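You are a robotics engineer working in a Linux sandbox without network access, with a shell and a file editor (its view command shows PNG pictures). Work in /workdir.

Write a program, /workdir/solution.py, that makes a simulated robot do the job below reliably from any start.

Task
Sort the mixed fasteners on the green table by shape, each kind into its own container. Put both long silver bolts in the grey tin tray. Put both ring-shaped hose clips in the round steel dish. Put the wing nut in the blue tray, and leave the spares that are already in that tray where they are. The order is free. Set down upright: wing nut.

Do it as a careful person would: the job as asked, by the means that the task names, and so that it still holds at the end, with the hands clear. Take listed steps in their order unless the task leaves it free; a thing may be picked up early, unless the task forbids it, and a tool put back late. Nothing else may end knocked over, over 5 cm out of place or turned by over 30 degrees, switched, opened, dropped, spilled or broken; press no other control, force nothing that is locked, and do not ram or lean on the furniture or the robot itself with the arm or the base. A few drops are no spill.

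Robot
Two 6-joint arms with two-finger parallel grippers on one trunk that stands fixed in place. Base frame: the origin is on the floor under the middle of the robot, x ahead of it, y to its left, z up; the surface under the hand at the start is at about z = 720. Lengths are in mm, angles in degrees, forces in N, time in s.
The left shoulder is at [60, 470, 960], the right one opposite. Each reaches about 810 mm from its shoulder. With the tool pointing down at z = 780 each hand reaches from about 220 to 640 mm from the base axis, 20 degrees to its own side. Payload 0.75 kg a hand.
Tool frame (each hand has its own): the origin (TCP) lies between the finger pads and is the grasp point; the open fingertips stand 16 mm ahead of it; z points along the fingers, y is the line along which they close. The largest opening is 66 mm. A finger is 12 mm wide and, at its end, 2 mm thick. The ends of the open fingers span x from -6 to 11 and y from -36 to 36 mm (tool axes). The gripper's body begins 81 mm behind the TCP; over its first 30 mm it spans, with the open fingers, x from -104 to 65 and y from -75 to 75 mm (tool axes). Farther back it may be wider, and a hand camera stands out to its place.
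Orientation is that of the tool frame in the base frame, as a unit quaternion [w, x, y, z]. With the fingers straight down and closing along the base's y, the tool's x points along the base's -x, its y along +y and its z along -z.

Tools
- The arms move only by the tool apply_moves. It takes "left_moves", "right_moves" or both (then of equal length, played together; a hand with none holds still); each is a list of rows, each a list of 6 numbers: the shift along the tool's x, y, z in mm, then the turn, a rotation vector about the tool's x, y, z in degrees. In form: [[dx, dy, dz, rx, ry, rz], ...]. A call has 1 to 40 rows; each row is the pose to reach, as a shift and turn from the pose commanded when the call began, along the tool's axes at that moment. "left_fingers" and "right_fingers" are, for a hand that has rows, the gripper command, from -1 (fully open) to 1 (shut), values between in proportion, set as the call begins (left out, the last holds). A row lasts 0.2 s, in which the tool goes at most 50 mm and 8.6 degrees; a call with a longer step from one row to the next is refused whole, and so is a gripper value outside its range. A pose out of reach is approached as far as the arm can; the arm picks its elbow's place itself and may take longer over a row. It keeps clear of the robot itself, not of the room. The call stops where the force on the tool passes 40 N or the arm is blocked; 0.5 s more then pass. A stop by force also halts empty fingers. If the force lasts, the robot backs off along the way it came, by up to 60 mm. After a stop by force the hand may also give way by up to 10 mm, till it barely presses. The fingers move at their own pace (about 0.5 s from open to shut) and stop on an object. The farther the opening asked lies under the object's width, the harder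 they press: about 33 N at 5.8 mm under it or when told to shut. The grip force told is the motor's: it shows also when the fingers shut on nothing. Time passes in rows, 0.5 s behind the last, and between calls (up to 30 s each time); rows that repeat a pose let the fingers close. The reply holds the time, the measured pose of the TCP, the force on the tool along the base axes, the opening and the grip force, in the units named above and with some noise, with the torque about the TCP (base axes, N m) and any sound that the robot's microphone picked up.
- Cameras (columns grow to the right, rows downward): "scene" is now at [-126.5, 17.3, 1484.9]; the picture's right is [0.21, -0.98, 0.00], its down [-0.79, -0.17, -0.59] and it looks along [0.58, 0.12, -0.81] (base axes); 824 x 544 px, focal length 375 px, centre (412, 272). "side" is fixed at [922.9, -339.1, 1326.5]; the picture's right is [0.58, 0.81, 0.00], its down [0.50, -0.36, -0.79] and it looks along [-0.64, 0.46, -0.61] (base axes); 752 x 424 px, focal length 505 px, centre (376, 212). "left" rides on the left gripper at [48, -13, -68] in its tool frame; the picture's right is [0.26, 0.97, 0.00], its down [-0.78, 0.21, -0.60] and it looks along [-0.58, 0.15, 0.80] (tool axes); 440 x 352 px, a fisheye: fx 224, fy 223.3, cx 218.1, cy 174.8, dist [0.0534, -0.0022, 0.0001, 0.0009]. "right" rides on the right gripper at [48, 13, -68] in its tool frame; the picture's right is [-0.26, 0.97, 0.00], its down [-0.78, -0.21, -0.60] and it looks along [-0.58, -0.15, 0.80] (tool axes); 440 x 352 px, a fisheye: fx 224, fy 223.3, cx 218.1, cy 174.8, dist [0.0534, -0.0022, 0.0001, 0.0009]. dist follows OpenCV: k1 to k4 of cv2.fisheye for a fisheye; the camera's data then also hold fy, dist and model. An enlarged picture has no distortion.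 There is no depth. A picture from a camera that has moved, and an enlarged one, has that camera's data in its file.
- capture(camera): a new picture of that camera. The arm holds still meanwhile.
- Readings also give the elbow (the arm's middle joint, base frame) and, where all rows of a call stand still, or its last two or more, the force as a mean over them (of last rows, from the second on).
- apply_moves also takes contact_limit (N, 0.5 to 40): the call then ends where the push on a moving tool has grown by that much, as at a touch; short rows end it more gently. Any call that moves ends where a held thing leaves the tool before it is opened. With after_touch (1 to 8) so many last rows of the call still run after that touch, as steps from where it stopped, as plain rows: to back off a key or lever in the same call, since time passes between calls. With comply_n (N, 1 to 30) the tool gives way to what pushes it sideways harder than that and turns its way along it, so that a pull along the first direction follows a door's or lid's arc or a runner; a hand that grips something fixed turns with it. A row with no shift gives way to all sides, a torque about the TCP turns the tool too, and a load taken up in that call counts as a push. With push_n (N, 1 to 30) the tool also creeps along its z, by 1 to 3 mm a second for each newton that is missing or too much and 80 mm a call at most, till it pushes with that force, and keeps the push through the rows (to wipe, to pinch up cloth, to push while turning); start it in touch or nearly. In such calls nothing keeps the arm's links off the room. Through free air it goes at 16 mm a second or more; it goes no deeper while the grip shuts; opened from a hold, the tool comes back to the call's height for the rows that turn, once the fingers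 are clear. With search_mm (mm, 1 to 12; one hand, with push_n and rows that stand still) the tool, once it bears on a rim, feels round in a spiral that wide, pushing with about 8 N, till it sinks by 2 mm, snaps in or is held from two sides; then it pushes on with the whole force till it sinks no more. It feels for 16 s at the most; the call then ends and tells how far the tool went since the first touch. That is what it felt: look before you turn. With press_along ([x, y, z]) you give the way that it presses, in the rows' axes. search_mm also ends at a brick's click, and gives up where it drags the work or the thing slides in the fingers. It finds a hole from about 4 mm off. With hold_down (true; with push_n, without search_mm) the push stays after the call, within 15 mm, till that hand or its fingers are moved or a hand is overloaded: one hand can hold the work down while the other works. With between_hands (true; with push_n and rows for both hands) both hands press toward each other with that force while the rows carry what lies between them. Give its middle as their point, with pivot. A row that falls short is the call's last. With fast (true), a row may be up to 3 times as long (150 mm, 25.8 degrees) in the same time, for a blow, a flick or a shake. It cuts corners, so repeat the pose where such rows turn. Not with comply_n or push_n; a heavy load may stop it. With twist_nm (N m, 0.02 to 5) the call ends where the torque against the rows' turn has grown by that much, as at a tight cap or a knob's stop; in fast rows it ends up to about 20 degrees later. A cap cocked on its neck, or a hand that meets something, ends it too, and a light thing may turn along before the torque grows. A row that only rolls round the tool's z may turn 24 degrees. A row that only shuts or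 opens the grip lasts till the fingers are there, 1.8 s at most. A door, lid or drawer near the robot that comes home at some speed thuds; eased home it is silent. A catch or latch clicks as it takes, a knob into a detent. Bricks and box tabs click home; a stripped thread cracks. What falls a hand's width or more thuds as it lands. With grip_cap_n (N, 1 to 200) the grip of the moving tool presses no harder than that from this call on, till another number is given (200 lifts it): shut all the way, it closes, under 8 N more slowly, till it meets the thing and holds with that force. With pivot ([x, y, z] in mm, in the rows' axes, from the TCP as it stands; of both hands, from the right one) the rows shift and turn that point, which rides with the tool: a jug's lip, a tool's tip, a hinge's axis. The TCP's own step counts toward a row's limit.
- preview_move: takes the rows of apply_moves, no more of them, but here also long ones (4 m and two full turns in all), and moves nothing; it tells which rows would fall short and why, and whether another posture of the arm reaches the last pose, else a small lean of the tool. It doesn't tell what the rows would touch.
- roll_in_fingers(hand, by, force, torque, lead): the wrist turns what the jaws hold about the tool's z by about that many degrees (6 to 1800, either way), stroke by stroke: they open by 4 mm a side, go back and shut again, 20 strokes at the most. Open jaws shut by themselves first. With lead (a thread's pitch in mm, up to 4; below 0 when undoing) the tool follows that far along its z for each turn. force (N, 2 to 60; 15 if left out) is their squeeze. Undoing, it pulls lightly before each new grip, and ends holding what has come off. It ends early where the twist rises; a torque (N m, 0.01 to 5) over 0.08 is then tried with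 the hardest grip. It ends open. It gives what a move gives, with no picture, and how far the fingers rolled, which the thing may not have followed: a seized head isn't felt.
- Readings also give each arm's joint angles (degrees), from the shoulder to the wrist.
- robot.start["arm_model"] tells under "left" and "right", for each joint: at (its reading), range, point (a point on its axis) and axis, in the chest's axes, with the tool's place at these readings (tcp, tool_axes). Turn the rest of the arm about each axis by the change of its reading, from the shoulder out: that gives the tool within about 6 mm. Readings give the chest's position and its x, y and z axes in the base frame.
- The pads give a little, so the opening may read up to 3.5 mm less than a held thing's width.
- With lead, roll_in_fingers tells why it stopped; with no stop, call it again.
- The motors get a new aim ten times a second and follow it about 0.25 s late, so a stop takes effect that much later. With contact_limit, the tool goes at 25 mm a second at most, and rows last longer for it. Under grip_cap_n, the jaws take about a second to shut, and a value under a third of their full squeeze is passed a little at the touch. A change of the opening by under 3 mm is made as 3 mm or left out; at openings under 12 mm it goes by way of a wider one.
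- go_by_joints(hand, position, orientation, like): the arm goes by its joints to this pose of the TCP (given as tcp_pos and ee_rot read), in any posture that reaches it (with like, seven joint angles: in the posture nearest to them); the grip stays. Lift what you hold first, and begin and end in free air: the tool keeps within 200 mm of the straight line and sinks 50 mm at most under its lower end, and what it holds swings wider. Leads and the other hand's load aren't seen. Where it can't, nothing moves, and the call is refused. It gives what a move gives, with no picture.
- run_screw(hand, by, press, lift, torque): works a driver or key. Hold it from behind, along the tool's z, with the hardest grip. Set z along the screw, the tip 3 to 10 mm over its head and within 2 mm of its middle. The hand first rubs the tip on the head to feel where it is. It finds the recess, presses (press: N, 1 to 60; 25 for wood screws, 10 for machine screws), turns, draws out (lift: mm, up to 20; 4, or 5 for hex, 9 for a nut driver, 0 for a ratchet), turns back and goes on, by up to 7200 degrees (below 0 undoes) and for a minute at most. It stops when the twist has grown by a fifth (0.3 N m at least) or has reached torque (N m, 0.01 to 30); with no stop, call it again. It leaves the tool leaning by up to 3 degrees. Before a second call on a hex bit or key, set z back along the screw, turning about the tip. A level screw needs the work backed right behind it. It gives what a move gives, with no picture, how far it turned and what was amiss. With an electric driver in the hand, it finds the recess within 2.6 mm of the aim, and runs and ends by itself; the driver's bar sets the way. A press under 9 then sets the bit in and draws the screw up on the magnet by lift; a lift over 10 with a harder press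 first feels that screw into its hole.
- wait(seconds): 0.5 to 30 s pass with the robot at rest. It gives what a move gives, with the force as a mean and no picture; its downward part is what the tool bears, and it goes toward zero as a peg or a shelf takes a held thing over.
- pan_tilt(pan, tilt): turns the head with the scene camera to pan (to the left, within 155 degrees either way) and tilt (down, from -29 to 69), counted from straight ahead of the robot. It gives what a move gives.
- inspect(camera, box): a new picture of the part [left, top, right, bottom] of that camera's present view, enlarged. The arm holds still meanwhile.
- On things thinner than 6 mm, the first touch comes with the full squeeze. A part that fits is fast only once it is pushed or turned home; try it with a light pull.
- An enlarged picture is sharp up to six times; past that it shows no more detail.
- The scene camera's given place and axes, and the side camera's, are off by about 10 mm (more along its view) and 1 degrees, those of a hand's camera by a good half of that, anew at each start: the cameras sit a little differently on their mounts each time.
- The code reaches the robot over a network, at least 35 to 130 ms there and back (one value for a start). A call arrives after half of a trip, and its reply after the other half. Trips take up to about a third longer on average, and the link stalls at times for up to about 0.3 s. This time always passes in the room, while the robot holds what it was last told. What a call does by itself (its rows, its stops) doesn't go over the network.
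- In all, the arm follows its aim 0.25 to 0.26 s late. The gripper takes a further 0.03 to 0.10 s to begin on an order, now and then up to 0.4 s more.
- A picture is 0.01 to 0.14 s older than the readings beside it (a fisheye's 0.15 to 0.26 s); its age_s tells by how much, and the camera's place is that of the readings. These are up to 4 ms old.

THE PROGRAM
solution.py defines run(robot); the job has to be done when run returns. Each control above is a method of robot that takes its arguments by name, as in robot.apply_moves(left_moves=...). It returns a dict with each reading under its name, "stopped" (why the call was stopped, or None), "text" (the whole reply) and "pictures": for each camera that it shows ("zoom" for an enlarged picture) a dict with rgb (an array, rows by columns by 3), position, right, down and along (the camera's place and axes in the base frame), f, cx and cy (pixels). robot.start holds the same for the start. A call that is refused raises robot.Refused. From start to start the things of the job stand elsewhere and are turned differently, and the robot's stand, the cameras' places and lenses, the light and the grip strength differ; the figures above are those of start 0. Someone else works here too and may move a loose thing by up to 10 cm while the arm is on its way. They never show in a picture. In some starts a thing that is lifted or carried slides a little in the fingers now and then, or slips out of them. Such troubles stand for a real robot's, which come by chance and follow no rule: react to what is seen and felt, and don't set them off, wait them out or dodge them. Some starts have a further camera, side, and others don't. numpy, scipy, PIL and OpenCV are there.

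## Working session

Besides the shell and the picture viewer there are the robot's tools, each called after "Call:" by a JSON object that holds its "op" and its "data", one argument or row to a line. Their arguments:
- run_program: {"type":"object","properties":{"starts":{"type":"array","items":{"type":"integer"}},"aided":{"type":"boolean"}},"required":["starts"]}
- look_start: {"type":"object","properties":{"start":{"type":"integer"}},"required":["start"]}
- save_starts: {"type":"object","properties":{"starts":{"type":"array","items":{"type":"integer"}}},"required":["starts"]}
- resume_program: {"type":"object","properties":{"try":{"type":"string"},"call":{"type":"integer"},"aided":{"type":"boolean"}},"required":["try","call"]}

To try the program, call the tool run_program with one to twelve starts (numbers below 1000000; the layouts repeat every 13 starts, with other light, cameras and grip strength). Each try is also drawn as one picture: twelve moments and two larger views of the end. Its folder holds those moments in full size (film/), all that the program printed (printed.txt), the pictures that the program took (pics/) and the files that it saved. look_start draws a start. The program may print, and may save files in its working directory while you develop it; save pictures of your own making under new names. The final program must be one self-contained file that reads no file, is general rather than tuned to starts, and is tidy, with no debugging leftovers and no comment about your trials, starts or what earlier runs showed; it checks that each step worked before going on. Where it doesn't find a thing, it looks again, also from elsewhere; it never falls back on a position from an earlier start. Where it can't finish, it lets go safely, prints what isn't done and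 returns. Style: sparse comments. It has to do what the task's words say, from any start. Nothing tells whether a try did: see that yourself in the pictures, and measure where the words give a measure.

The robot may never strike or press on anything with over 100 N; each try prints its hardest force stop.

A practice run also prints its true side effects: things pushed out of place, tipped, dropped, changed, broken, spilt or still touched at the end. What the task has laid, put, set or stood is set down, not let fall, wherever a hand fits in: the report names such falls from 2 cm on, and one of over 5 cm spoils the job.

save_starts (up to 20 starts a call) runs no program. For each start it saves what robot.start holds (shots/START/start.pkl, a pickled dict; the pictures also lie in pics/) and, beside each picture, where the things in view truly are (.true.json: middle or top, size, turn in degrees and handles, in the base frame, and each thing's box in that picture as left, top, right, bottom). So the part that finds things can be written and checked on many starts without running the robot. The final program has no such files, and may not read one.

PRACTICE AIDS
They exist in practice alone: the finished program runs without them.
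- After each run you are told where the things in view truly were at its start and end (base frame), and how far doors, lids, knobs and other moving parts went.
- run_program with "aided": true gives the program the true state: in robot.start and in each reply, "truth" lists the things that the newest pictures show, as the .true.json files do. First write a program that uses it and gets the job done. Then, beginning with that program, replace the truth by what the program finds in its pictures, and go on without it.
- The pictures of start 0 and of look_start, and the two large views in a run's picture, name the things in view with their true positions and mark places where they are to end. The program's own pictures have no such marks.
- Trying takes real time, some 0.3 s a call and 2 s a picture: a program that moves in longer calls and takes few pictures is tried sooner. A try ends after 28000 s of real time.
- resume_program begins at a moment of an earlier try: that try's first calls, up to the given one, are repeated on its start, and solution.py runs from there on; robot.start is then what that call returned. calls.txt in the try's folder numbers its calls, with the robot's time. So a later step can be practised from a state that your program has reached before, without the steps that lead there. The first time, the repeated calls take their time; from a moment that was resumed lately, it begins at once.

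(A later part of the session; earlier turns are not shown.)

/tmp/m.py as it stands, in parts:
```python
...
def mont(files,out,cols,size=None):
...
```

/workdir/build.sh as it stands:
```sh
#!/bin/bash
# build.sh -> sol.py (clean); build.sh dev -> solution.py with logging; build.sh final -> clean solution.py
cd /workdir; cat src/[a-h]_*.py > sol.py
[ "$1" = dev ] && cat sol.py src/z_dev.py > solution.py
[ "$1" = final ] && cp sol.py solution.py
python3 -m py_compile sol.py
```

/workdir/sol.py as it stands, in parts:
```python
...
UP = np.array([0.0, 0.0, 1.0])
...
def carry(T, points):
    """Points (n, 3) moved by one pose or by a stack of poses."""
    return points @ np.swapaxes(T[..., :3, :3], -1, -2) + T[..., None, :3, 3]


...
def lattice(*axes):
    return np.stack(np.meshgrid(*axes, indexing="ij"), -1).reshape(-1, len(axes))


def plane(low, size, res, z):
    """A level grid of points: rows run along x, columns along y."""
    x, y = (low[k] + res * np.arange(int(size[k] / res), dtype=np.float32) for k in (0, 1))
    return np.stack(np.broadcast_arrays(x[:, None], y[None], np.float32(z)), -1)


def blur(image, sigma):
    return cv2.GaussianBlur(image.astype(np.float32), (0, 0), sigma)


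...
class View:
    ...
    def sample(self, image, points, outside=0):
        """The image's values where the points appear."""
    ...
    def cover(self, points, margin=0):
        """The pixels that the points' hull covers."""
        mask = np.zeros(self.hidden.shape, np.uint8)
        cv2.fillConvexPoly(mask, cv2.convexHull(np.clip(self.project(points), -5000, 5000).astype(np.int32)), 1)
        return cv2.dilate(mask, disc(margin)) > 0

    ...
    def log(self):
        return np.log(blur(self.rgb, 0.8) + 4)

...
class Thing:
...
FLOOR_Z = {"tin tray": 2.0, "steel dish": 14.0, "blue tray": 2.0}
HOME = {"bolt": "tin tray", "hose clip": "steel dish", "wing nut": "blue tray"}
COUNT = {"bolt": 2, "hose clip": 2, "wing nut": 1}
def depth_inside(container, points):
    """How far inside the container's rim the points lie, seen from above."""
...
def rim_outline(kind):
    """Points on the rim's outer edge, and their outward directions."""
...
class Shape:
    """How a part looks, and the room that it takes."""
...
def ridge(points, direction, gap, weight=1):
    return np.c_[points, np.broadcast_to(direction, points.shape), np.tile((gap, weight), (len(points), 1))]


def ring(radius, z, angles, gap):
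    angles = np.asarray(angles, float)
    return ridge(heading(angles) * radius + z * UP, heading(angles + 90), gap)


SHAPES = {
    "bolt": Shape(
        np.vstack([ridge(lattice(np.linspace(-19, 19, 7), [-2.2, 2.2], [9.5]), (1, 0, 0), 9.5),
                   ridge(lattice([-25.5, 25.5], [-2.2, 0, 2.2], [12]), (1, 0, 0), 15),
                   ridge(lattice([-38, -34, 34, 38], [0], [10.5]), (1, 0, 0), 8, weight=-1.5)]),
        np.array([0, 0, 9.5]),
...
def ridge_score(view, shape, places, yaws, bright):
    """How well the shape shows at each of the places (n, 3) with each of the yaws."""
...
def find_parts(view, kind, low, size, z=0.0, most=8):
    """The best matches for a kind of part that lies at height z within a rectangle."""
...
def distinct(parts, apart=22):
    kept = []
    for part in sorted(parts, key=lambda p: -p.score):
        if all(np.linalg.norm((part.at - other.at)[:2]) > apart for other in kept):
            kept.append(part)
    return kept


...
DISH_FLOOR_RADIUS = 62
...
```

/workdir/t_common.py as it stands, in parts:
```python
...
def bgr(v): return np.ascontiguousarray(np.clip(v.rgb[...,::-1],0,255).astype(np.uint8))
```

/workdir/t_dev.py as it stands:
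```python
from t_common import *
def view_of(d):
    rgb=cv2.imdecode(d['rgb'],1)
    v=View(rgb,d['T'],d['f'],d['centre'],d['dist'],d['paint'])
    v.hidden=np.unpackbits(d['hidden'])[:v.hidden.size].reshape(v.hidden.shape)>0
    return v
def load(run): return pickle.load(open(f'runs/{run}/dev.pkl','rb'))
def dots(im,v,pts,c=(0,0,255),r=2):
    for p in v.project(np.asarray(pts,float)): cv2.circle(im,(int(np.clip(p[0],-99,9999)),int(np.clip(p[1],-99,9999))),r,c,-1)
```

View /workdir/v/nut1.png

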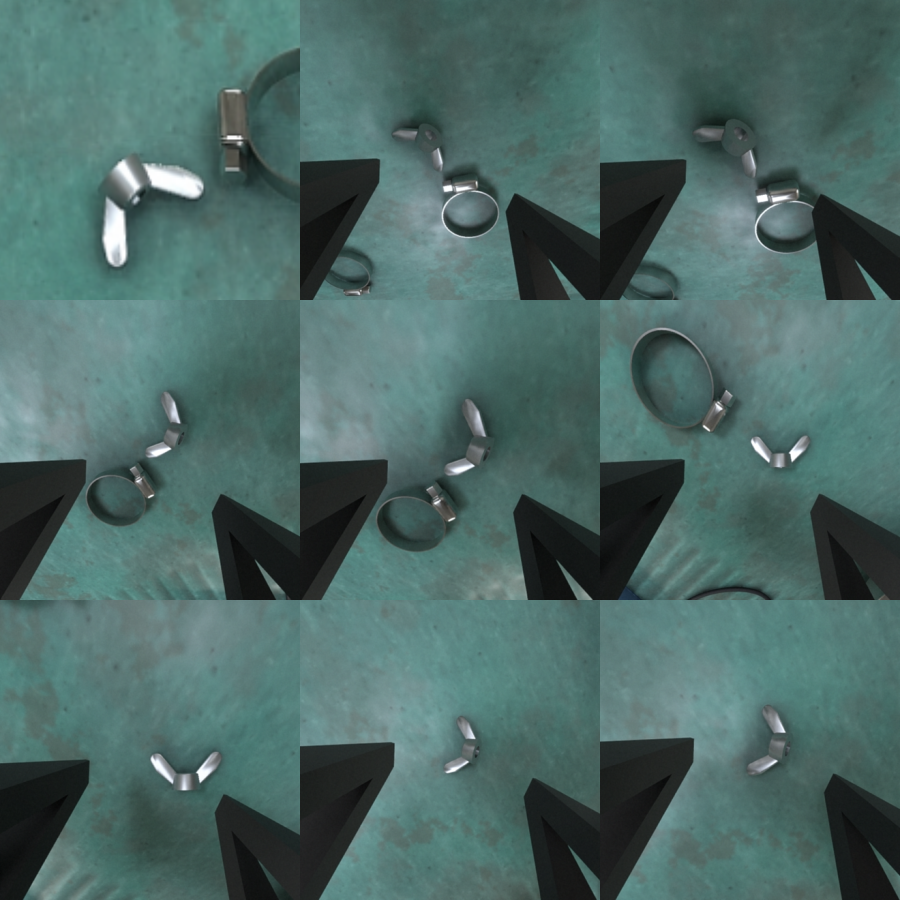

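```bash
cd /workdir && cat > t_eval.py <<'E'
from t_dev import *
from multiprocessing import Pool
RUNS=['012_start4','013_start27','014_start28','014_start31','014_start35']
def ev(a):
    run,k,e=a
    v=view_of(e[2]); tgt=e[5]; out=[]
    for kind in COUNT:
        for p in find_parts(v,kind,tgt[:2]-85,(170,170),most=3):
            if p.score<0.5: continue
            tr=[np.linalg.norm(np.array(t['centre'][:2])-p.at[:2]) for t in (e[6] or []) if t['name']==kind]
            pts=carry(p.T,SHAPES[kind].ridges[SHAPES[kind].ridges[:,7]>0,:3])
            li=v.sample(v.light,pts); gr=v.sample(v.green,pts)
            out.append((kind,run,k,p,min(tr,default=99),np.percentile(li,[25,50,75]),np.median(gr)))
    return out
if __name__=='__main__':
    jobs=[]
    for run in RUNS:
        L=load(run)
        jobs+=[(run,k,e) for k,e in enumerate(L) if e[0]=='look' and e[5] is not None and e[3][2,3]>100]
    print(len(jobs))
    with Pool(2) as p: R=sum(p.map(ev,jobs),[])
    pickle.dump(R,open('/tmp/ev.pkl','wb'))
    for kind in COUNT:
        print(kind)
        for r in sorted([r for r in R if r[0]==kind],key=lambda r:-r[3].score):
            if r[3].score>0.6: print('  %s %3d %s s%.2f d%3.0f light %s g%.2f'%(r[1][-7:],r[2],r[3].at[:2].round(),r[3].score,r[4],np.array2string(r[5],precision=2),r[6]))
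E
./build.sh; time python3 t_eval.py
```

```text
73
bolt
  start35  16 [509. -39.] s0.98 d 12 light [1.03 1.12 1.16] g-0.01
  start28   6 [279.  40.] s0.97 d 14 light [1.18 1.38 1.43] g-0.01
  start31  16 [441. -20.] s0.97 d 13 light [1.12 1.16 1.25] g0.06
  start28  18 [496.  43.] s0.96 d 20 light [1.22 1.31 1.41] g0.05
  start31   4 [220.  -3.] s0.96 d  8 light [1.04 1.27 1.38] g-0.01
  start31   6 [220.  -2.] s0.95 d  9 light [1.04 1.27 1.31] g-0.04
  start31  18 [441. -19.] s0.93 d 14 light [1.2  1.35 1.44] g0.09
  start31   4 [ 195. -141.] s0.89 d132 light [1.03 1.07 1.13] g0.06
  _start4   4 [ 649. -203.] s0.86 d297 light [0.57 0.59 0.65] g-0.02
  _start4   4 [ 690. -197.] s0.80 d329 light [0.6  0.69 0.77] g0.03
  start28  20 [ 572. -267.] s0.78 d302 light [0.92 0.96 1.26] g-0.05
  start31  32 [ 658. -230.] s0.74 d295 light [0.53 0.56 0.6 ] g-0.05
  start31  28 [ 540. -104.] s0.73 d124 light [0.84 1.33 1.87] g0.03
  start31  20 [ 538. -104.] s0.69 d122 light [0.45 0.85 1.42] g0.11
  start27  24 [ 543. -394.] s0.67 d236 light [0.86 0.96 1.21] g0.01
  start27  38 [701. 394.] s0.66 d639 light [0.52 0.55 0.57] g-0.87
  start31   6 [186. 133.] s0.63 d147 light [0.66 0.7  0.73] g0.11
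  start28   4 [274.  26.] s0.60 d  2 light [0.99 1.12 1.35] g0.06
hose clip
  start28  22 [427. 158.] s0.98 d 17 light [1.34 1.4  1.43] g0.14
  start35  18 [480. 136.] s0.97 d  9 light [0.68 0.77 0.89] g0.37
  start35  22 [480. 136.] s0.94 d  9 light [0.95 1.16 1.35] g0.24
  start27   4 [266. -10.] s0.89 d 12 light [0.77 0.8  0.85] g0.53
  start31  10 [320. 111.] s0.84 d 11 light [1.36 1.39 1.44] g0.35
  start31   6 [320. 110.] s0.71 d 10 light [0.79 0.9  1.06] g0.68
wing nut
  start35  10 [266. 165.] s0.96 d  8 light [1.25 1.41 1.51] g-0.00
  start35  36 [ 681. -389.] s0.68 d685 light [0.66 0.73 0.91] g0.03
real	0m5.792s
user	0m10.648s
sys	0m0.620s
```

```bash
cd /workdir && cat > /tmp/e2.py <<'E'
import sys; sys.path.insert(0,'/workdir')
from t_dev import *
R=pickle.load(open('/tmp/ev.pkl','rb'))
Ls={}
ims=[]
for r in sorted(R,key=lambda r:-r[3].score):
    if r[3].score>0.58 and (r[4]>25 or r[3].score<0.9):
        L=Ls.setdefault(r[1],None) or load(r[1]); Ls[r[1]]=L
        v=view_of(L[r[2]][2]); p=r[3]
        g=carry(p.T,plane((-45,-45),(90,90),0.5,9).reshape(-1,3).astype(float)).reshape(180,180,3)
        im=np.ascontiguousarray(np.clip(v.sample(v.rgb,g),0,255).astype(np.uint8)[...,::-1])
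        cv2.putText(im,'%s %s %d %.2f'%(r[0][:4],r[1][-2:],r[2],p.score),(2,12),0,0.45,(0,255,255),1)
        ims.append(im)
mont(ims,'v/e2.png',6)
E
python3 /tmp/e2.py
```

```text
(no output)
```

View /workdir/v/e2.png

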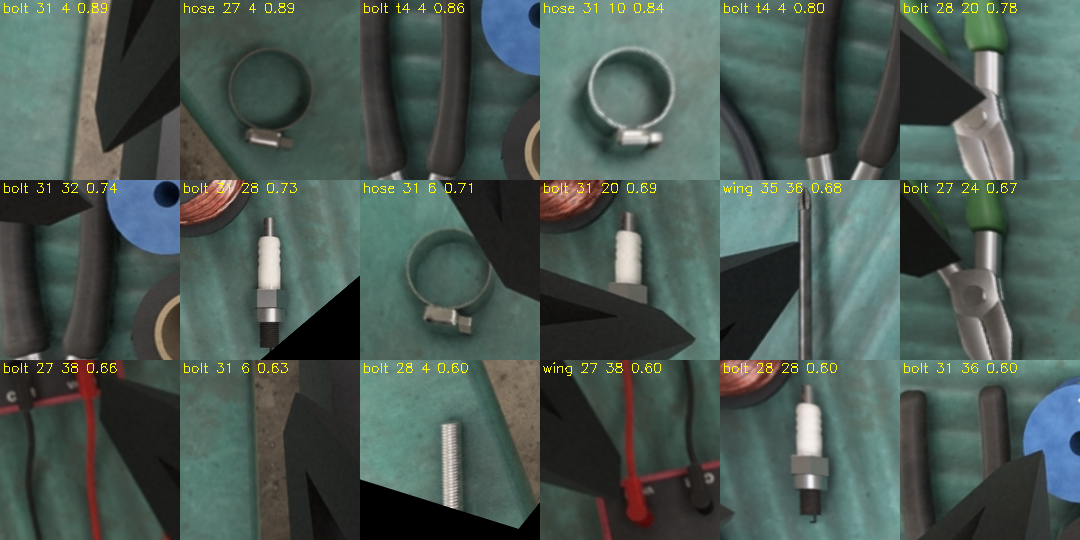

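```bash
cd /workdir && cat > /tmp/e3.py <<'E'
import sys; sys.path.insert(0,'/workdir')
from t_dev import *
import sol
sol.bare_around=lambda v,p:1.0
ims=[]
for run in ['009_start0','009_start1','010_start2','010_start3','010_start4','010_start5','010_start6','010_start7','012_start4']:
    L=load(run); prev=None
    for k,e in enumerate(L):
        if e[0]=='top': top=e
        if e[0]=='look' and e[5] is not None and e[5][2]>0 and e[3][2,3]>55:
            v=view_of(e[2]); t=e[5]
            cont=min(top[2].values(),key=lambda c:np.linalg.norm(c['at'][:2]-t[:2]))['kind']
            kind={b:a for a,b in HOME.items()}[cont]
            f=find_parts(v,kind,t[:2]-45,(90,90),t[2],most=3)
            print(run,k,kind,[(round(float(np.linalg.norm(p.at-t))),round(float(p.score),2)) for p in f], 'other:',[round(max([float(p.score) for p in find_parts(v,kk,t[:2]-60,(120,120),t[2],most=2)],default=0),2) for kk in COUNT if kk!=kind])
            im=bgr(v)
            for p in f[:1]: dots(im,v,carry(p.T,SHAPES[kind].ridges[:,:3]),r=1)
            ims.append(cv2.resize(im,(200,200),interpolation=cv2.INTER_AREA))
mont(ims[:35],'v/e3.png',7)
E
python3 /tmp/e3.py
```

```text
009_start0 4 hose clip [] other: [0.55, 0.36]
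009_start0 7 hose clip [(26, 0.17)] other: [0.6, 0.41]
009_start0 12 hose clip [(17, 0.23), (32, 0.21), (53, 0.16)] other: [0, 0.52]
009_start0 20 bolt [(31, 0.52), (6, 0.4), (56, -1.12)] other: [0.36, 0.39]
009_start0 23 bolt [(51, 0.3)] other: [0.3, 0.41]
009_start0 28 hose clip [(19, 0.26), (53, 0.21)] other: [0, 0.51]
009_start0 36 hose clip [(24, 0.32), (60, 0.18)] other: [0, 0.53]
009_start0 39 hose clip [(3, 0.27), (60, 0.23), (27, 0.19)] other: [0.74, 0.37]
009_start0 47 wing nut [(55, 0.38), (28, 0.19)] other: [0.6, 0.25]
009_start0 50 wing nut [(1, 0.94), (55, 0.46), (48, 0.28)] other: [0.46, 0.27]
009_start0 55 bolt [(24, 0.64), (5, 0.34), (47, -1.13)] other: [0.29, 0.37]
009_start0 58 bolt [(49, 0.63), (14, 0.33), (39, 0.25)] other: [0.3, 0.37]
009_start1 4 bolt [(36, 0.69), (14, 0.46)] other: [0.34, 0.54]
009_start1 7 bolt [] other: [0.27, 0.51]
009_start1 16 bolt [(38, 0.83), (16, 0.66)] other: [0.23, 0.32]
009_start1 19 bolt [(3, 0.42)] other: [0.29, 0.33]
009_start1 24 hose clip [(27, 0.3), (46, 0.23), (66, 0.19)] other: [0, 0.55]
009_start1 27 hose clip [(6, 0.28)] other: [0, 0]
009_start1 32 hose clip [(60, 0.36), (80, 0.23)] other: [0.45, 0.54]
009_start1 35 hose clip [(60, 0.25)] other: [0.41, 0.41]
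009_start1 40 wing nut [(52, 0.38)] other: [0.58, 0.28]
009_start1 43 wing nut [(4, 0.94), (43, 0.5), (29, 0.22)] other: [0.36, 0.23]
010_start2 24 hose clip [] other: [0.6, 0.33]
010_start2 49 bolt [(9, 0.33)] other: [0.24, 0.34]
010_start2 155 hose clip [(3, 0.42), (50, 0.33)] other: [0.12, 0.46]
010_start2 239 wing nut [(3, 0.95), (40, 0.28)] other: [0.63, 0.31]
010_start2 268 bolt [(45, 0.4), (51, 0.28)] other: [0.31, 0.37]
010_start3 24 bolt [] other: [0.27, 0.42]
010_start3 49 hose clip [] other: [0.34, 0.34]
010_start3 74 bolt [] other: [0.21, 0.28]
010_start3 102 hose clip [(1, 0.5)] other: [0.51, 0.35]
010_start3 127 wing nut [(6, 0.97), (30, 0.41), (33, 0.38)] other: [0.48, 0.29]
010_start4 29 hose clip [(46, 0.2)] other: [0.62, 0]
010_start4 55 bolt [] other: [0.26, 0.47]
010_start4 80 hose clip [(48, 0.31)] other: [0.46, 0.38]
010_start5 29 hose clip [(1, 0.43)] other: [0.7, 0.35]
010_start5 54 hose clip [(50, 0.43), (6, 0.31)] other: [0.32, 0.5]
010_start5 78 bolt [(5, 0.28), (55, 0.28)] other: [0.27, 0.59]
010_start5 110 wing nut [(3, 0.95), (58, 0.47)] other: [0.57, 0.34]
010_start6 35 bolt [] other: [0.27, 0.4]
010_start6 59 bolt [] other: [0.26, 0.37]
010_start6 94 hose clip [] other: [0.68, 0.34]
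010_start6 123 wing nut [(7, 0.97), (29, 0.4), (48, 0.31)] other: [0.37, 0.26]
010_start7 25 bolt [] other: [0.25, 0.4]
010_start7 50 hose clip [] other: [0.61, 0.31]
010_start7 74 bolt [(50, 0.38)] other: [0.22, 0.38]
010_start7 99 hose clip [(26, 0.21), (56, 0.2)] other: [0.5, 0.39]
010_start7 123 wing nut [(1, 0.94), (48, 0.42), (47, 0.26)] other: [0.61, 0.29]
012_start4 31 hose clip [] other: [0.39, 0.25]
012_start4 60 bolt [(5, 0.28)] other: [0.27, 0.45]
012_start4 89 hose clip [(47, 0.25)] other: [0.03, 0.32]
012_start4 119 wing nut [(3, 0.94), (44, 0.35), (56, 0.34)] other: [0.3, 0.35]
```

View /workdir/v/e3.png

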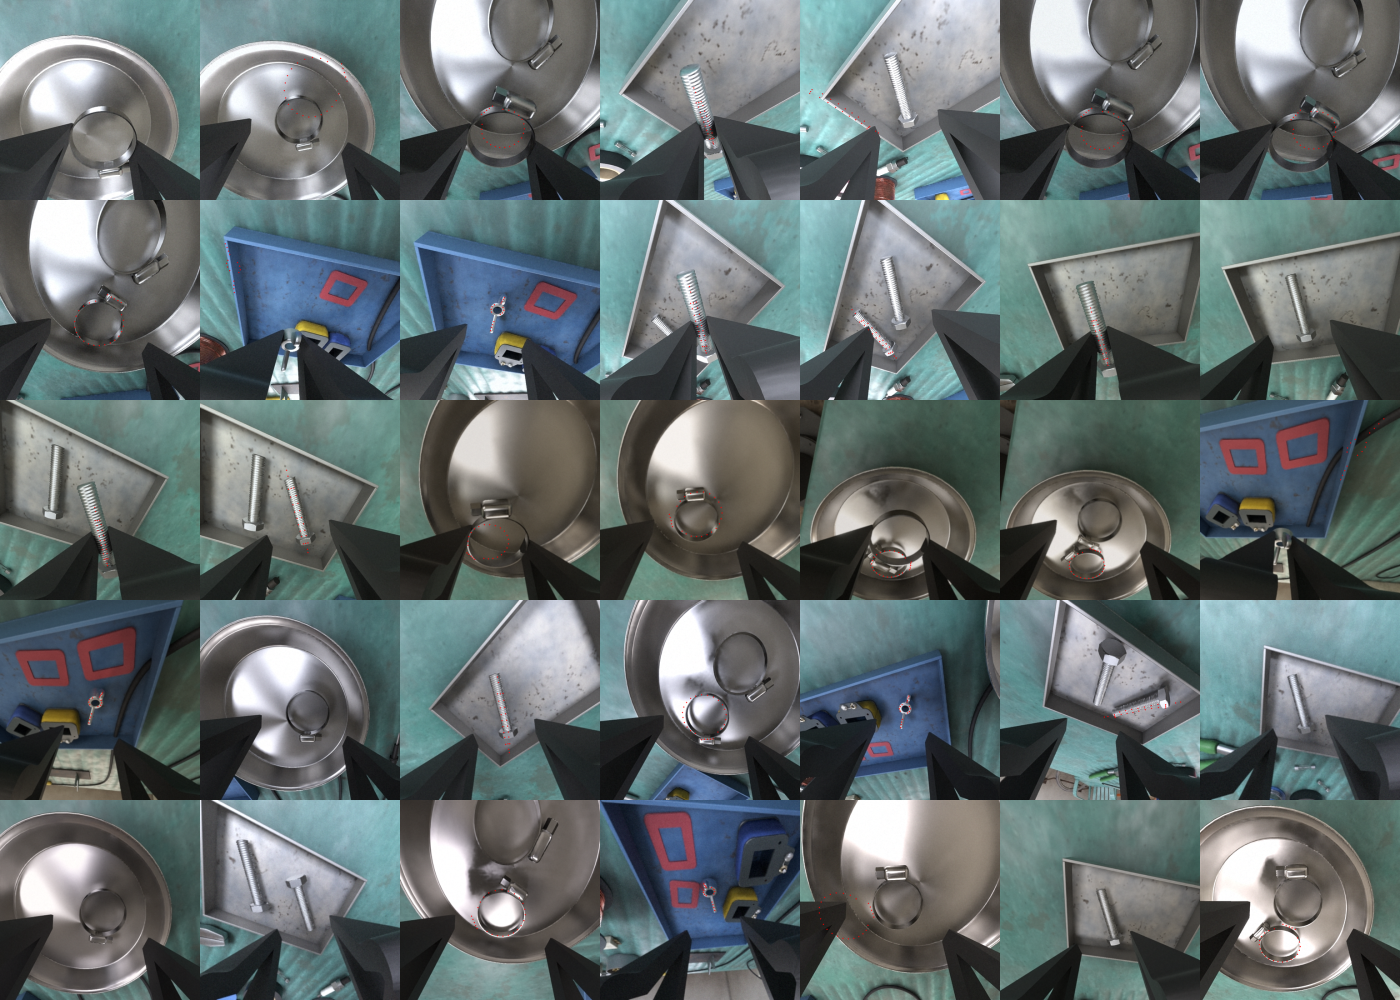

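```bash
cd /workdir && cat > /tmp/e4.py <<'E'
import sys; sys.path.insert(0,'/workdir')
from t_dev import *
L=load('010_start2'); e=L[268]; v=view_of(e[2]); print(e[6], v.eye, e[5])
tops=[e for e in L if e[0]=='top']; top=view_of(tops[-1][1]); c=tops[-1][2]['tin tray']['at']
g=plane(c[:2]-88,(176,176),0.4,5)
mont([bgr(v),np.clip(top.sample(top.rgb,g),0,255).astype(np.uint8)[::-1,::-1,::-1]],'v/e4.png',2)
E
python3 /tmp/e4.py; tail -20 runs/010_start2/dev.txt | cut -c1-200
```

```text
[{'name': 'bolt', 'centre': [407.0, -113.0, 731.0], 'size': [58.0, 20.0, 17.0], 'yaw': -102.0, 'tilt': 0, 'foot_top_z': [722.0, 739.0]}, {'name': 'tin scrap tray', 'centre': [387.0, -117.0, 731.0], 'size': [130.0, 90.0, 22.0], 'yaw': -164.0, 'tilt': 0, 'foot_top_z': [720.0, 742.0]}, {'name': 'bolt', 'centre': [364.0, -118.0, 731.0], 'size': [58.0, 20.0, 17.0], 'yaw': -62.0, 'tilt': 0, 'foot_top_z': [722.0, 739.0]}, {'name': 'hose clip', 'centre': [522.0, 281.0, 743.0], 'size': [42.0, 49.0, 12.0], 'yaw': 77.0, 'tilt': 4, 'foot_top_z': [735.0, 751.0]}, {'name': 'steel parts dish', 'centre': [524.0, 260.0, 744.0], 'size': [150.0, 146.0, 42.0], 'yaw': -6.0, 'tilt': 4, 'foot_top_z': [717.0, 771.0]}, {'name': 'hose clip', 'centre': [524.0, 229.0, 744.0], 'size': [42.0, 49.0, 12.0], 'yaw': 35.0, 'tilt': 4, 'foot_top_z': [735.0, 752.0]}, {'name': 'wing nut', 'centre': [572.0, 127.0, 732.0], 'size': [38.0, 12.0, 19.0], 'yaw': 150.0, 'tilt': 0, 'foot_top_z': [722.0, 741.0]}, {'name': 'blue spares tray', 'centre': [595.0, 81.0, 731.0], 'size': [170.0, 120.0, 22.0], 'yaw': 90.0, 'tilt': 0, 'foot_top_z': [720.0, 742.0]}, {'name': 'clear glass fuse', 'centre': [565.0, -190.0, 723.0], 'size': [30.0, 6.0, 6.0], 'yaw': 110.0, 'tilt': 8, 'foot_top_z': [720.0, 727.0]}, {'name': 'spark plug', 'centre': [582.0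, -68.0, 728.0], 'size': [64.0, 18.0, 16.0], 'yaw': 160.0, 'tilt': 0, 'foot_top_z': [720.0, 736.0]}, {'name': 'blown glass fuse', 'centre': [595.0, -150.0, 723.0], 'size': [30.0, 6.0, 6.0], 'yaw': 55.0, 'tilt': 8, 'foot_top_z': [720.0, 727.0]}, {'name': 'blue spare coil', 'centre': [566.0, 26.0, 733.0], 'size': [38.0, 36.0, 22.0], 'yaw': 98.0, 'tilt': 0, 'foot_top_z': [722.0, 744.0]}, {'name': 'insulating tape', 'centre': [645.0, -165.0, 729.0], 'size': [62.0, 62.0, 19.0], 'yaw': 90.0, 'tilt': 0, 'foot_top_z': [720.0, 739.0]}, {'name': 'yellow spare coil', 'centre': [566.0, 79.0, 733.0], 'size': [38.0, 36.0, 22.0], 'yaw': 84.0, 'tilt': 0, 'foot_top_z': [722.0, 744.0]}, {'name': 'copper wire reel', 'centre': [653.0, -47.0, 744.0], 'size': [70.0, 70.0, 48.0], 'yaw': 100.0, 'tilt': 0, 'foot_top_z': [720.0, 768.0]}, {'name': 'spare fibre washer', 'centre': [628.0, 26.0, 722.0], 'size': [35.0, 27.0, 1.0], 'yaw': 95.0, 'tilt': 0, 'foot_top_z': [722.0, 723.0]}] [323.7 -51.3 113.7] [ 373.2 -123.2    2. ]
   look 324 z62 err [ 1.4  3.9 11. ] dfix [ 0.3  5.2  1.   0.6 -1.2  0.1] w11.5
   look 326 z25 err [-0.3  1.4  2.4] dfix NOREG w11.5
   touch True z9.6
   look 333 z9 err [3.  1.  0.5] dfix NOREG w11.5
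   look 337 z62 err [ 0.   0.6 -6.2] dfix [ 0.4 -0.5 -0.7  0.   0.1 -0.1] w40.6
survey 345 t388 [('bolt', ([501.,  25.]), 0.8)]
 plan bolt left 30 [501.  25.   9.  -6.  29.   0.] [ 373. -123.   11.  -60.   29.    0.]
   look 348 z63 err [-1.  -2.5  2.4] dfix [-1.8 -2.4 -0.1 -0.1  1.  -0.3] w26.6
   look 350 z27 err [ 3.  -5.8  6.5] dfix [-0.  -0.4  0.4  0.   0.   0. ] w26.6
   look 352 z26 err [ 1.3 -0.7 -0.1] dfix [-0.6  0.4 -0.7 -0.   0.1 -0. ] w26.6
   look 355 z9 err [ 0.2  1.1 -0.9] dfix [ 0.1 -0.4 -0.2  0.1 -0.1  0.1] w26.6
   look 358 z9 err [ 0.8  0.8 -0.9] dfix [ 0.2  0.2 -0.1 -0.1  0.1  0. ] w26.6
   fingers 0 ->8.3
   look 362 z62 err [-5.2  4.2  0.1] dfix [ 3.3  1.2  2.7  0.  -1.2  0.7] w8.3
   look 364 z26 err [2.3 0.2 1.3] dfix NOREG w8.3
   touch True z10.0
   look 370 z12 err [ 1.4  0.5 -2.2] dfix NOREG w8.3
   look 374 z62 err [ 0.2 -0.8 -1.7] dfix [-0.2 -0.9 -0.1  0.   0.1 -0.1] w40.3
survey 382 t427 []
real 537
```

View /workdir/v/e4.png

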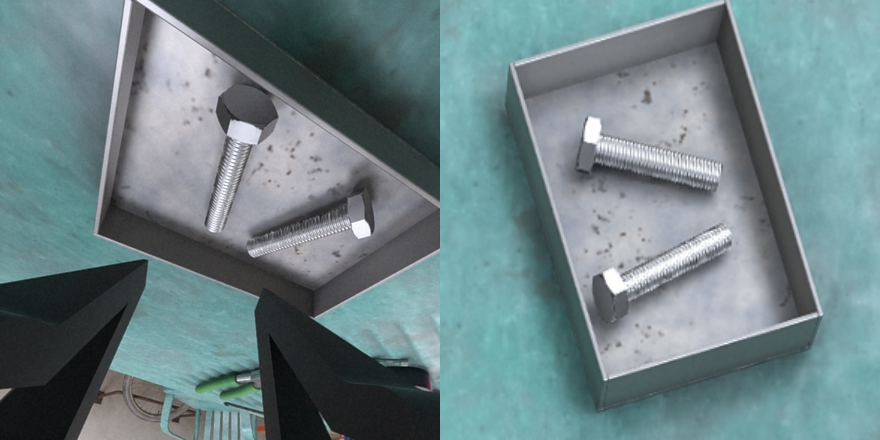

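```bash
cd /workdir && cat > /tmp/e5.py <<'E'
import sys; sys.path.insert(0,'/workdir')
from t_dev import *
ims=[];im2=[]
for run in ['009_start0','009_start1','010_start2','010_start3','010_start4','010_start5','010_start6','010_start7']:
    L=load(run)
    e=[e for e in L if e[0]=='top'][-1]; top=view_of(e[1])
    l=top.log[...,1]; 
    det=np.hypot(cv2.Sobel(l,-1,1,0),cv2.Sobel(l,-1,0,1))/8
    for k in ('steel dish','tin tray'):
        c=e[2][k]['at']; g=plane(c[:2]-80,(160,160),0.8,FLOOR_Z[k]+8)
        ims.append(np.clip(top.sample(top.rgb,g),0,255).astype(np.uint8)[::-1,::-1,::-1])
        im2.append(cv2.cvtColor(np.clip(top.sample(det,g)*255/0.15,0,255).astype(np.uint8)[::-1,::-1],cv2.COLOR_GRAY2BGR))
mont(ims[:8]+im2[:8]+ims[8:]+im2[8:],'v/e5.png',8)
E
python3 /tmp/e5.py
```

```text
(no output)
```

View /workdir/v/e5.png

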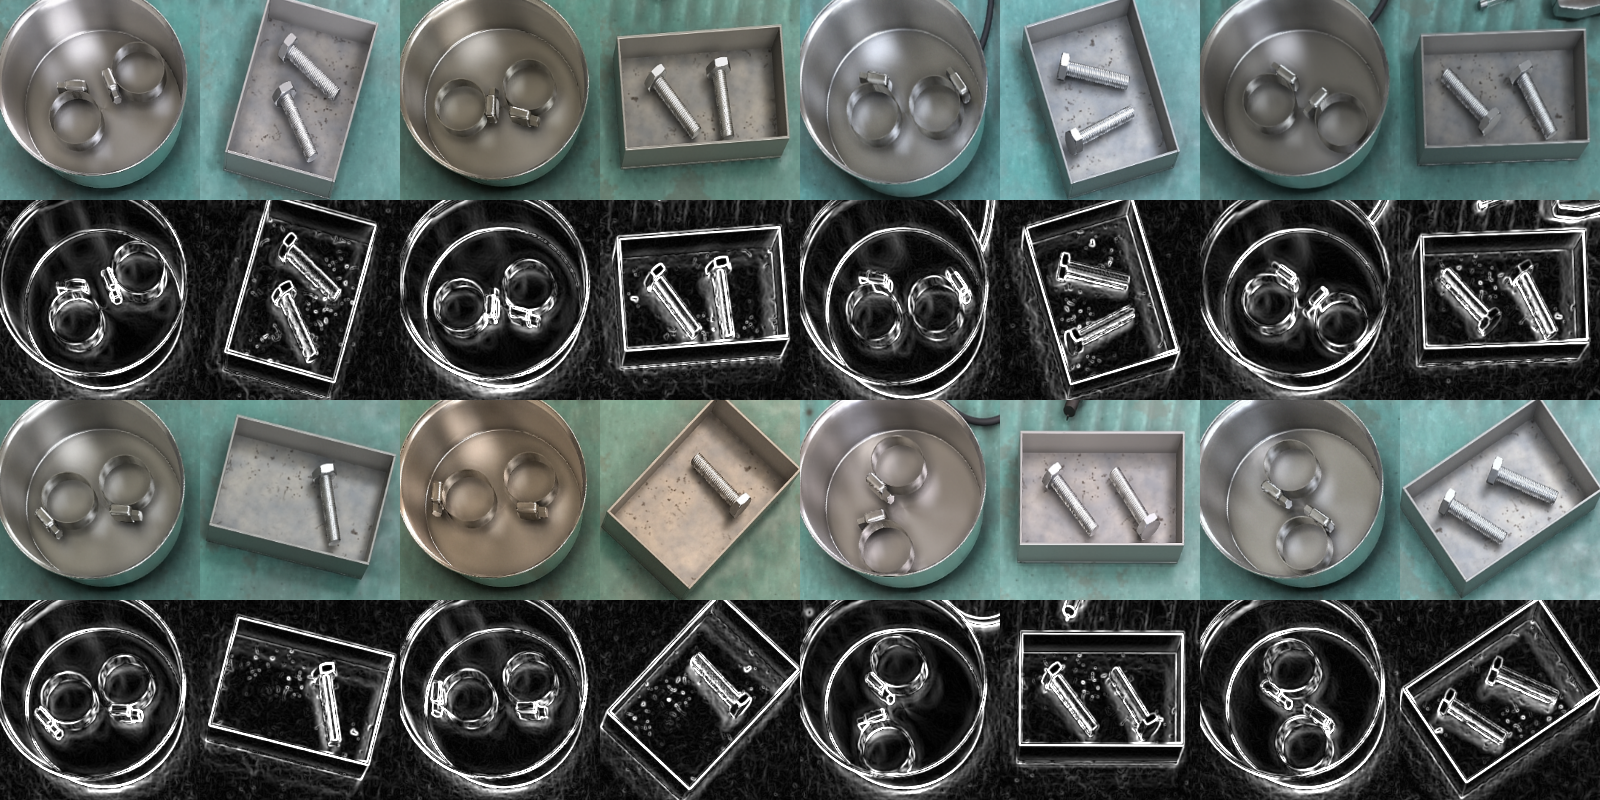

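```bash
cd /workdir && cat > /tmp/e6.py <<'E'
import sys; sys.path.insert(0,'/workdir')
from t_dev import *
import sol
def busy(v):
    l=v.log[...,1]
    det=np.hypot(cv2.Sobel(l,-1,1,0),cv2.Sobel(l,-1,0,1))/8
    return blur(np.tanh(np.maximum(det-0.012,0)/0.035),1.5)
SH={'bolt':Shape(np.vstack([ridge(lattice(np.linspace(-24, 24, 9), [-3.5, 3.5], [8]), (1, 0, 0), 15),
                   ridge(lattice([-39, -35, 35, 39], [0], [10.5]), (1, 0, 0), 10, weight=-1.0)]),np.array([0,0,8.]),SHAPES['bolt'].discs,180,0.4),
 'hose clip':Shape(np.vstack([ring(20.6,z,np.arange(45,330,18),gap) for z,gap in ((11,9),(3,9))]+[ridge(lattice([24.8], [-9,-6, -3, 0, 3, 6,9], [8]), (0, 1, 0), 13)]),np.array([24.8,0,8]),SHAPES['hose clip'].discs,360,0.4),
 'wing nut':Shape(np.vstack([ridge(lattice([-3,0,3],[-3,3],[7]),(1,0,0),14),ridge(np.array([(s*x,0,z) for s in (1,-1) for x,z in ((10,14),(13,16),(16,17))]),(1,0,0),8),
    ridge(lattice([-29, -25, 25, 29], [0], [12]), (1, 0, 0), 8, weight=-1.0)]),np.array([0,0,8.]),SHAPES['wing nut'].discs,180,0.4)}
class Fake:
    def __init__(s,v): s.v=v; s.shine=busy(v); s.eye=v.eye; s.sample=v.sample
def find(v,kind,c):
    f=Fake(v); sh=SH[kind]
    places=carry(c.T,lattice(*[np.arange(-70,71,2.5)]*2,[FLOOR_Z[c.kind]])); places=places[depth_inside(c,places)>8]
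    yaws=np.arange(0,sh.period,10.)
    sc=ridge_score(f,sh,places,yaws,f.shine)
    return distinct([Thing(kind,p,yaws[s.argmax()],s.max()) for p,s in zip(places,sc) if s.max()>0.2],25)[:3]
if __name__=='__main__':
  for run in ['009_start0','009_start1','010_start2','010_start3','010_start4','010_start5','010_start6','010_start7','012_start4']:
    L=load(run)
    for k,e in enumerate(L):
        if e[0]=='top': top=e
        v=None
        if e[0]=='look' and e[5] is not None and e[5][2]>0 and e[3][2,3]>55 and e[4]>38 and abs(e[4]-40)>0.0 and (e[4]>55 or e[5][2]<5):
            v=view_of(e[2]); t=e[5]
            c=Thing(**min(top[2].values(),key=lambda c:np.linalg.norm(c['at'][:2]-t[:2])))
            if c.kind=='blue tray': continue
            print(run[-6:],'hand',c.kind[:3],end=' ')
            for kind in COUNT: print(kind[:4],[(round(float(np.linalg.norm(p.at-t))),round(float(p.score),2)) for p in find(v,kind,c)][:3 if HOME[kind]==c.kind else 1],end=' ')
            print()
    v=view_of(top[1])
    for ck in ('tin tray','steel dish'):
        c=Thing(**top[2][ck]); print(run[-6:],'HEAD',ck[:3],end=' ')
        for kind in COUNT: print(kind[:4],[round(float(p.score),2) for p in find(v,kind,c)][:3 if HOME[kind]==c.kind else 1],end=' ')
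        print()
E
time python3 /tmp/e6.py
```

```text
start0 hand ste bolt [(82, 0.8)] hose [(1, 0.94), (39, 0.47), (40, 0.44)] wing [(71, 0.78)] 
start0 hand tin bolt [(0, 0.9), (26, 0.59), (28, 0.58)] hose [(20, 0.45)] wing [(16, 0.96)] 
start0 hand ste bolt [(48, 0.68)] hose [(3, 0.71), (57, 0.49), (34, 0.38)] wing [(16, 0.76)] 
start0 hand tin bolt [(5, 0.89), (39, 0.74), (60, 0.67)] hose [(26, 0.46)] wing [(11, 0.8)] 
start0 HEAD tin bolt [0.8, 0.76, 0.67] hose [0.47] wing [0.81] 
start0 HEAD ste bolt [0.84] hose [0.72, 0.64, 0.45] wing [0.98] 
start1 hand tin bolt [(5, 0.91), (40, 0.78), (20, 0.75)] hose [(19, 0.57)] wing [(15, 0.95)] 
start1 hand tin bolt [(42, 0.92), (8, 0.9), (42, 0.65)] hose [(21, 0.56)] wing [(42, 0.91)] 
start1 hand ste bolt [(15, 0.77)] hose [(1, 0.71), (43, 0.48), (43, 0.41)] wing [(14, 0.77)] 
start1 hand ste bolt [(65, 0.8)] hose [(6, 0.86), (57, 0.54), (35, 0.46)] wing [(18, 0.86)] 
start1 HEAD tin bolt [0.94, 0.89, 0.75] hose [0.5] wing [0.75] 
start1 HEAD ste bolt [0.75] hose [0.7, 0.65, 0.45] wing [0.89] 
start2 hand ste bolt [(77, 0.77)] hose [(3, 0.89), (51, 0.46), (51, 0.45)] wing [(19, 0.77)] 
start2 hand tin bolt [(8, 0.86), (18, 0.63), (35, 0.47)] hose [(26, 0.49)] wing [(8, 0.88)] 
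start2 hand ste bolt [(43, 0.71)] hose [(48, 0.76), (3, 0.69), (46, 0.43)] wing [(46, 0.89)] 
start2 hand tin bolt [(44, 0.74), (3, 0.73), (72, 0.62)] hose [(54, 0.56)] wing [(3, 0.93)] 
start2 HEAD tin bolt [0.89, 0.79, 0.53] hose [0.49] wing [0.82] 
start2 HEAD ste bolt [0.7] hose [0.67, 0.62, 0.47] wing [0.95] 
start3 hand tin bolt [(6, 0.92), (32, 0.6), (61, 0.52)] hose [(60, 0.46)] wing [(17, 0.89)] 
start3 hand ste bolt [(90, 0.85)] hose [(1, 0.97), (35, 0.46), (52, 0.46)] wing [(59, 0.89)] 
start3 hand tin bolt [(47, 0.94), (3, 0.88), (64, 0.62)] hose [(23, 0.55)] wing [(56, 0.94)] 
start3 hand ste bolt [(23, 0.77)] hose [(3, 0.65), (35, 0.51), (33, 0.42)] wing [(16, 0.77)] 
start3 HEAD tin bolt [0.93, 0.91, 0.64] hose [0.45] wing [0.79] 
start3 HEAD ste bolt [0.81] hose [0.68, 0.66, 0.48] wing [0.9] 
start4 hand ste bolt [(16, 0.71)] hose [(2, 0.81), (37, 0.36), (42, 0.33)] wing [(26, 0.83)] 
start4 hand tin bolt [(7, 0.84), (22, 0.56), (82, 0.55)] hose [(16, 0.45)] wing [(15, 0.92)] 
start4 hand ste bolt [(22, 0.76)] hose [(2, 0.79), (48, 0.74), (38, 0.43)] wing [(20, 0.8)] 
start4 HEAD tin bolt [0.92, 0.69, 0.56] hose [0.44] wing [0.71] 
start4 HEAD ste bolt [0.73] hose [0.67, 0.64, 0.47] wing [0.95] 
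start5 hand ste bolt [(27, 0.68)] hose [(1, 0.65), (39, 0.42), (43, 0.41)] wing [(20, 0.87)] 
start5 hand ste bolt [(60, 0.73)] hose [(4, 0.78), (51, 0.56), (39, 0.54)] wing [(59, 0.81)] 
start5 hand tin bolt [(3, 0.85), (48, 0.55), (28, 0.54)] hose [(30, 0.45)] wing [(3, 0.89)] 
start5 HEAD tin bolt [0.91, 0.67, 0.63] hose [0.49] wing [0.71] 
start5 HEAD ste bolt [0.77] hose [0.75, 0.7, 0.42] wing [0.86] 
start6 hand tin bolt [(3, 0.97), (34, 0.57), (67, 0.56)] hose [(20, 0.49)] wing [(9, 0.92)] 
start6 hand tin bolt [(44, 0.98), (5, 0.96), (43, 0.61)] hose [(28, 0.5)] wing [(10, 0.9)] 
start6 hand ste bolt [(27, 0.59)] hose [(0, 0.74), (36, 0.44), (43, 0.42)] wing [(22, 0.92)] 
start6 HEAD tin bolt [0.9, 0.89, 0.7] hose [0.49] wing [0.79] 
start6 HEAD ste bolt [0.83] hose [0.74, 0.62, 0.4] wing [0.88] 
start7 hand tin bolt [(3, 0.96), (29, 0.57), (40, 0.49)] hose [(25, 0.53)] wing [(9, 0.91)] 
start7 hand ste bolt [(25, 0.74)] hose [(2, 0.77), (39, 0.37), (36, 0.36)] wing [(24, 0.95)] 
start7 hand tin bolt [(3, 0.94), (40, 0.68), (57, 0.6)] hose [(20, 0.53)] wing [(5, 0.92)] 
start7 hand ste bolt [(29, 0.75)] hose [(1, 0.66), (58, 0.62), (42, 0.53)] wing [(41, 0.85)] 
start7 HEAD tin bolt [0.93, 0.92, 0.63] hose [0.51] wing [0.87] 
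start7 HEAD ste bolt [0.78] hose [0.67, 0.65, 0.39] wing [0.87] 
start4 hand ste bolt [(27, 0.61)] hose [(8, 0.76), (45, 0.35), (37, 0.32)] wing [(25, 0.94)] 
start4 hand tin bolt [(9, 0.85), (20, 0.6), (35, 0.54)] hose [(16, 0.55)] wing [(2, 0.89)] 
start4 hand ste bolt [(60, 0.78)] hose [(6, 0.75), (43, 0.71), (42, 0.46)] wing [(27, 0.87)] 
start4 HEAD tin bolt [0.88, 0.61, 0.58] hose [0.47] wing [0.72] 
start4 HEAD ste bolt [0.75] hose [0.68, 0.68, 0.47] wing [0.92] 
real	0m25.098s
user	0m23.771s
sys	0m2.687s
```

```bash
cd /workdir && cat > /tmp/e7.py <<'E'
import sys; sys.path.insert(0,'/workdir')
from t_dev import *
import sol
def on_metal(view, container):
    view=copy(view)
    slope=np.hypot(*np.gradient(view.log[...,1]))
    outline,normals=rim_outline(container.kind)
    opening=view.cover(carry(container.T,outline-3.5*normals))&~view.hidden
    floor=(outline-normals*(75-DISH_FLOOR_RADIUS if container.kind=='steel dish' else 1.5))*(1,1,0)+FLOOR_Z[container.kind]*UP
    crease=view.cover(carry(container.T,floor+2.5*normals))&~view.cover(carry(container.T,floor-2.5*normals))
    use=opening&~crease
    view.shine=blur(np.tanh(np.maximum(slope-0.012,0)/0.035)*use,SIG)/(blur(use,SIG)+0.2)*1.2
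    return view
SIG=1.5
SH={'bolt':Shape(np.vstack([ridge(lattice(np.linspace(-24, 24, 9), [-3.5, 3.5], [8]), (1, 0, 0), 15),
                   ridge(lattice([-39, -35, 35, 39], [0], [10.5]), (1, 0, 0), 10, weight=-1.0)]),np.array([0,0,8.]),SHAPES['bolt'].discs,180,0.5),
 'hose clip':Shape(np.vstack([ring(20.6,z,np.arange(45,330,18),gap) for z,gap in ((11,10),(3,10))]+[ridge(lattice([24.8], [-9,-6, -3, 0, 3, 6,9], [8]), (0, 1, 0), 13)]),np.array([24.8,0,8]),SHAPES['hose clip'].discs,360,0.3)}
def find(v,kind,c):
    f=on_metal(v,c); sh=SH[kind]
    places=carry(c.T,lattice(*[np.arange(-70,71,2.5)]*2,[FLOOR_Z[c.kind]])); places=places[depth_inside(c,places)>8]
    yaws=np.arange(0,sh.period,12.)
    sc=ridge_score(f,sh,places,yaws,f.shine)
    return distinct([Thing(kind,p,yaws[s.argmax()],s.max()) for p,s in zip(places,sc) if s.max()>0.1],22)[:3],f
if __name__=='__main__':
  ims=[]
  for run in ['009_start0','009_start1','010_start2','010_start3','010_start4','010_start5','010_start6','010_start7','012_start4']:
    L=load(run); seen=set()
    for k,e in enumerate(L):
        if e[0]=='top':
            top=e; v=view_of(top[1])
            for kind in ('bolt','hose clip'):
                c=Thing(**top[2][HOME[kind]]); n=sum(p['kind']==kind for p in top[4])
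                if (kind,n) in seen: continue
                seen.add((kind,n))
                r,f=find(v,kind,c)
                print(run[-6:],'HEAD',kind,n,[round(float(p.score),2) for p in r[:n]],'|',[round(float(p.score),2) for p in r[n:n+1]])
        if e[0]=='look' and e[5] is not None and e[5][2]>0 and e[3][2,3]>55 and e[4]>38 and (e[4]>55 or e[5][2]<5):
            v=view_of(e[2]); t=e[5]
            c=Thing(**min(top[2].values(),key=lambda c:np.linalg.norm(c['at'][:2]-t[:2])))
            if c.kind=='blue tray': continue
            kind={b:a for a,b in HOME.items()}[c.kind]; n=1+sum(p['kind']==kind for p in top[4])
            r,f=find(v,kind,c)
            print(run[-6:],'hand',kind,n,[(round(float(np.linalg.norm(p.at-t))),round(float(p.score),2)) for p in r[:n]],'|',[round(float(p.score),2) for p in r[n:n+1]])
            ims.append(cv2.resize(cv2.cvtColor(np.clip(f.shine*255,0,255).astype(np.uint8),cv2.COLOR_GRAY2BGR),(160,160),interpolation=cv2.INTER_AREA))
  mont(ims[:32],'v/e7.png',8)
E
time python3 /tmp/e7.py | sort -k2,3 -s | cut -c1-90
```

```text
start0 HEAD bolt 0 [] | [0.48]
start0 HEAD bolt 1 [0.87] | [0.65]
start0 HEAD bolt 2 [0.82, 0.77] | [0.68]
start1 HEAD bolt 0 [] | [0.81]
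start1 HEAD bolt 1 [0.89] | [0.84]
start1 HEAD bolt 2 [0.94, 0.82] | [0.81]
start2 HEAD bolt 0 [] | [0.76]
start2 HEAD bolt 1 [0.9] | [0.8]
start2 HEAD bolt 2 [0.9, 0.78] | [0.7]
start3 HEAD bolt 0 [] | [0.76]
start3 HEAD bolt 1 [0.96] | [0.64]
start3 HEAD bolt 2 [0.96, 0.91] | [0.67]
start4 HEAD bolt 0 [] | [0.59]
start4 HEAD bolt 1 [0.9] | [0.73]
start5 HEAD bolt 0 [] | [0.85]
start5 HEAD bolt 1 [0.85] | [0.75]
start6 HEAD bolt 0 [] | [0.69]
start6 HEAD bolt 1 [0.86] | [0.71]
start6 HEAD bolt 2 [0.95, 0.88] | [0.69]
start7 HEAD bolt 0 [] | [0.91]
start7 HEAD bolt 1 [0.97] | [0.9]
start7 HEAD bolt 2 [0.95, 0.85] | [0.63]
start4 HEAD bolt 0 [] | [0.62]
start4 HEAD bolt 1 [0.88] | [0.7]
start0 HEAD hose clip 0 [] | [0.53]
start0 HEAD hose clip 1 [0.89] | [0.48]
start0 HEAD hose clip 2 [0.83, 0.74] | [0.48]
start1 HEAD hose clip 0 [] | [0.44]
start1 HEAD hose clip 1 [0.83] | [0.52]
start1 HEAD hose clip 2 [0.84, 0.79] | [0.53]
start2 HEAD hose clip 0 [] | [0.46]
start2 HEAD hose clip 1 [0.86] | [0.51]
start2 HEAD hose clip 2 [0.81, 0.78] | [0.45]
start3 HEAD hose clip 0 [] | [0.48]
start3 HEAD hose clip 1 [0.87] | [0.49]
start3 HEAD hose clip 2 [0.83, 0.79] | [0.49]
start4 HEAD hose clip 0 [] | [0.47]
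start4 HEAD hose clip 1 [0.85] | [0.48]
start4 HEAD hose clip 2 [0.86, 0.82] | [0.55]
start5 HEAD hose clip 0 [] | [0.46]
start5 HEAD hose clip 1 [0.75] | [0.46]
start5 HEAD hose clip 2 [0.79, 0.78] | [0.58]
start6 HEAD hose clip 0 [] | [0.43]
start6 HEAD hose clip 1 [0.84] | [0.75]
start7 HEAD hose clip 0 [] | [0.54]
start7 HEAD hose clip 1 [0.92] | [0.53]
start7 HEAD hose clip 2 [0.81, 0.8] | [0.52]
start4 HEAD hose clip 0 [] | [0.46]
start4 HEAD hose clip 1 [0.88] | [0.52]
start4 HEAD hose clip 2 [0.85, 0.83] | [0.51]
start0 hand bolt 1 [(11, 0.87)] | [0.71]
start0 hand bolt 2 [(8, 0.9), (40, 0.77)] | [0.72]
start1 hand bolt 1 [(10, 0.83)] | [0.74]
start1 hand bolt 2 [(8, 0.89), (42, 0.8)] | [0.62]
start2 hand bolt 1 [(4, 0.8)] | [0.56]
start2 hand bolt 2 [(3, 0.72), (36, 0.69)] | [0.68]
start3 hand bolt 1 [(19, 0.82)] | [0.69]
start3 hand bolt 2 [(52, 0.86), (3, 0.8)] | [0.61]
start4 hand bolt 1 [(2, 0.83)] | [0.6]
start5 hand bolt 1 [(3, 0.8)] | [0.78]
start6 hand bolt 1 [(5, 0.86)] | [0.59]
start6 hand bolt 2 [(46, 0.95), (6, 0.83)] | [0.7]
start7 hand bolt 1 [(3, 0.92)] | [0.55]
start7 hand bolt 2 [(3, 0.81), (35, 0.68)] | [0.58]
start4 hand bolt 1 [(5, 0.83)] | [0.63]
start0 hand hose clip 1 [(1, 0.97)] | [0.46]
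start0 hand hose clip 2 [(2, 0.73), (60, 0.52)] | [0.44]
start1 hand hose clip 1 [(1, 0.81)] | [0.5]
start1 hand hose clip 2 [(6, 0.89), (49, 0.58)] | [0.55]
start2 hand hose clip 1 [(3, 0.95)] | [0.49]
start2 hand hose clip 2 [(48, 0.82), (3, 0.72)] | [0.39]
start3 hand hose clip 1 [(1, 0.99)] | [0.48]
start3 hand hose clip 2 [(0, 0.73), (33, 0.49)] | [0.46]
start4 hand hose clip 1 [(2, 0.9)] | [0.41]
start4 hand hose clip 2 [(2, 0.87), (48, 0.81)] | [0.54]
start5 hand hose clip 1 [(1, 0.75)] | [0.47]
start5 hand hose clip 2 [(4, 0.84), (41, 0.63)] | [0.53]
start6 hand hose clip 1 [(0, 0.81)] | [0.52]
start7 hand hose clip 1 [(2, 0.88)] | [0.48]
start7 hand hose clip 2 [(2, 0.91), (55, 0.7)] | [0.51]
start4 hand hose clip 1 [(6, 0.83)] | [0.47]
start4 hand hose clip 2 [(2, 0.8), (47, 0.77)] | [0.46]
real	0m24.641s
user	0m23.186s
sys	0m2.390s
```

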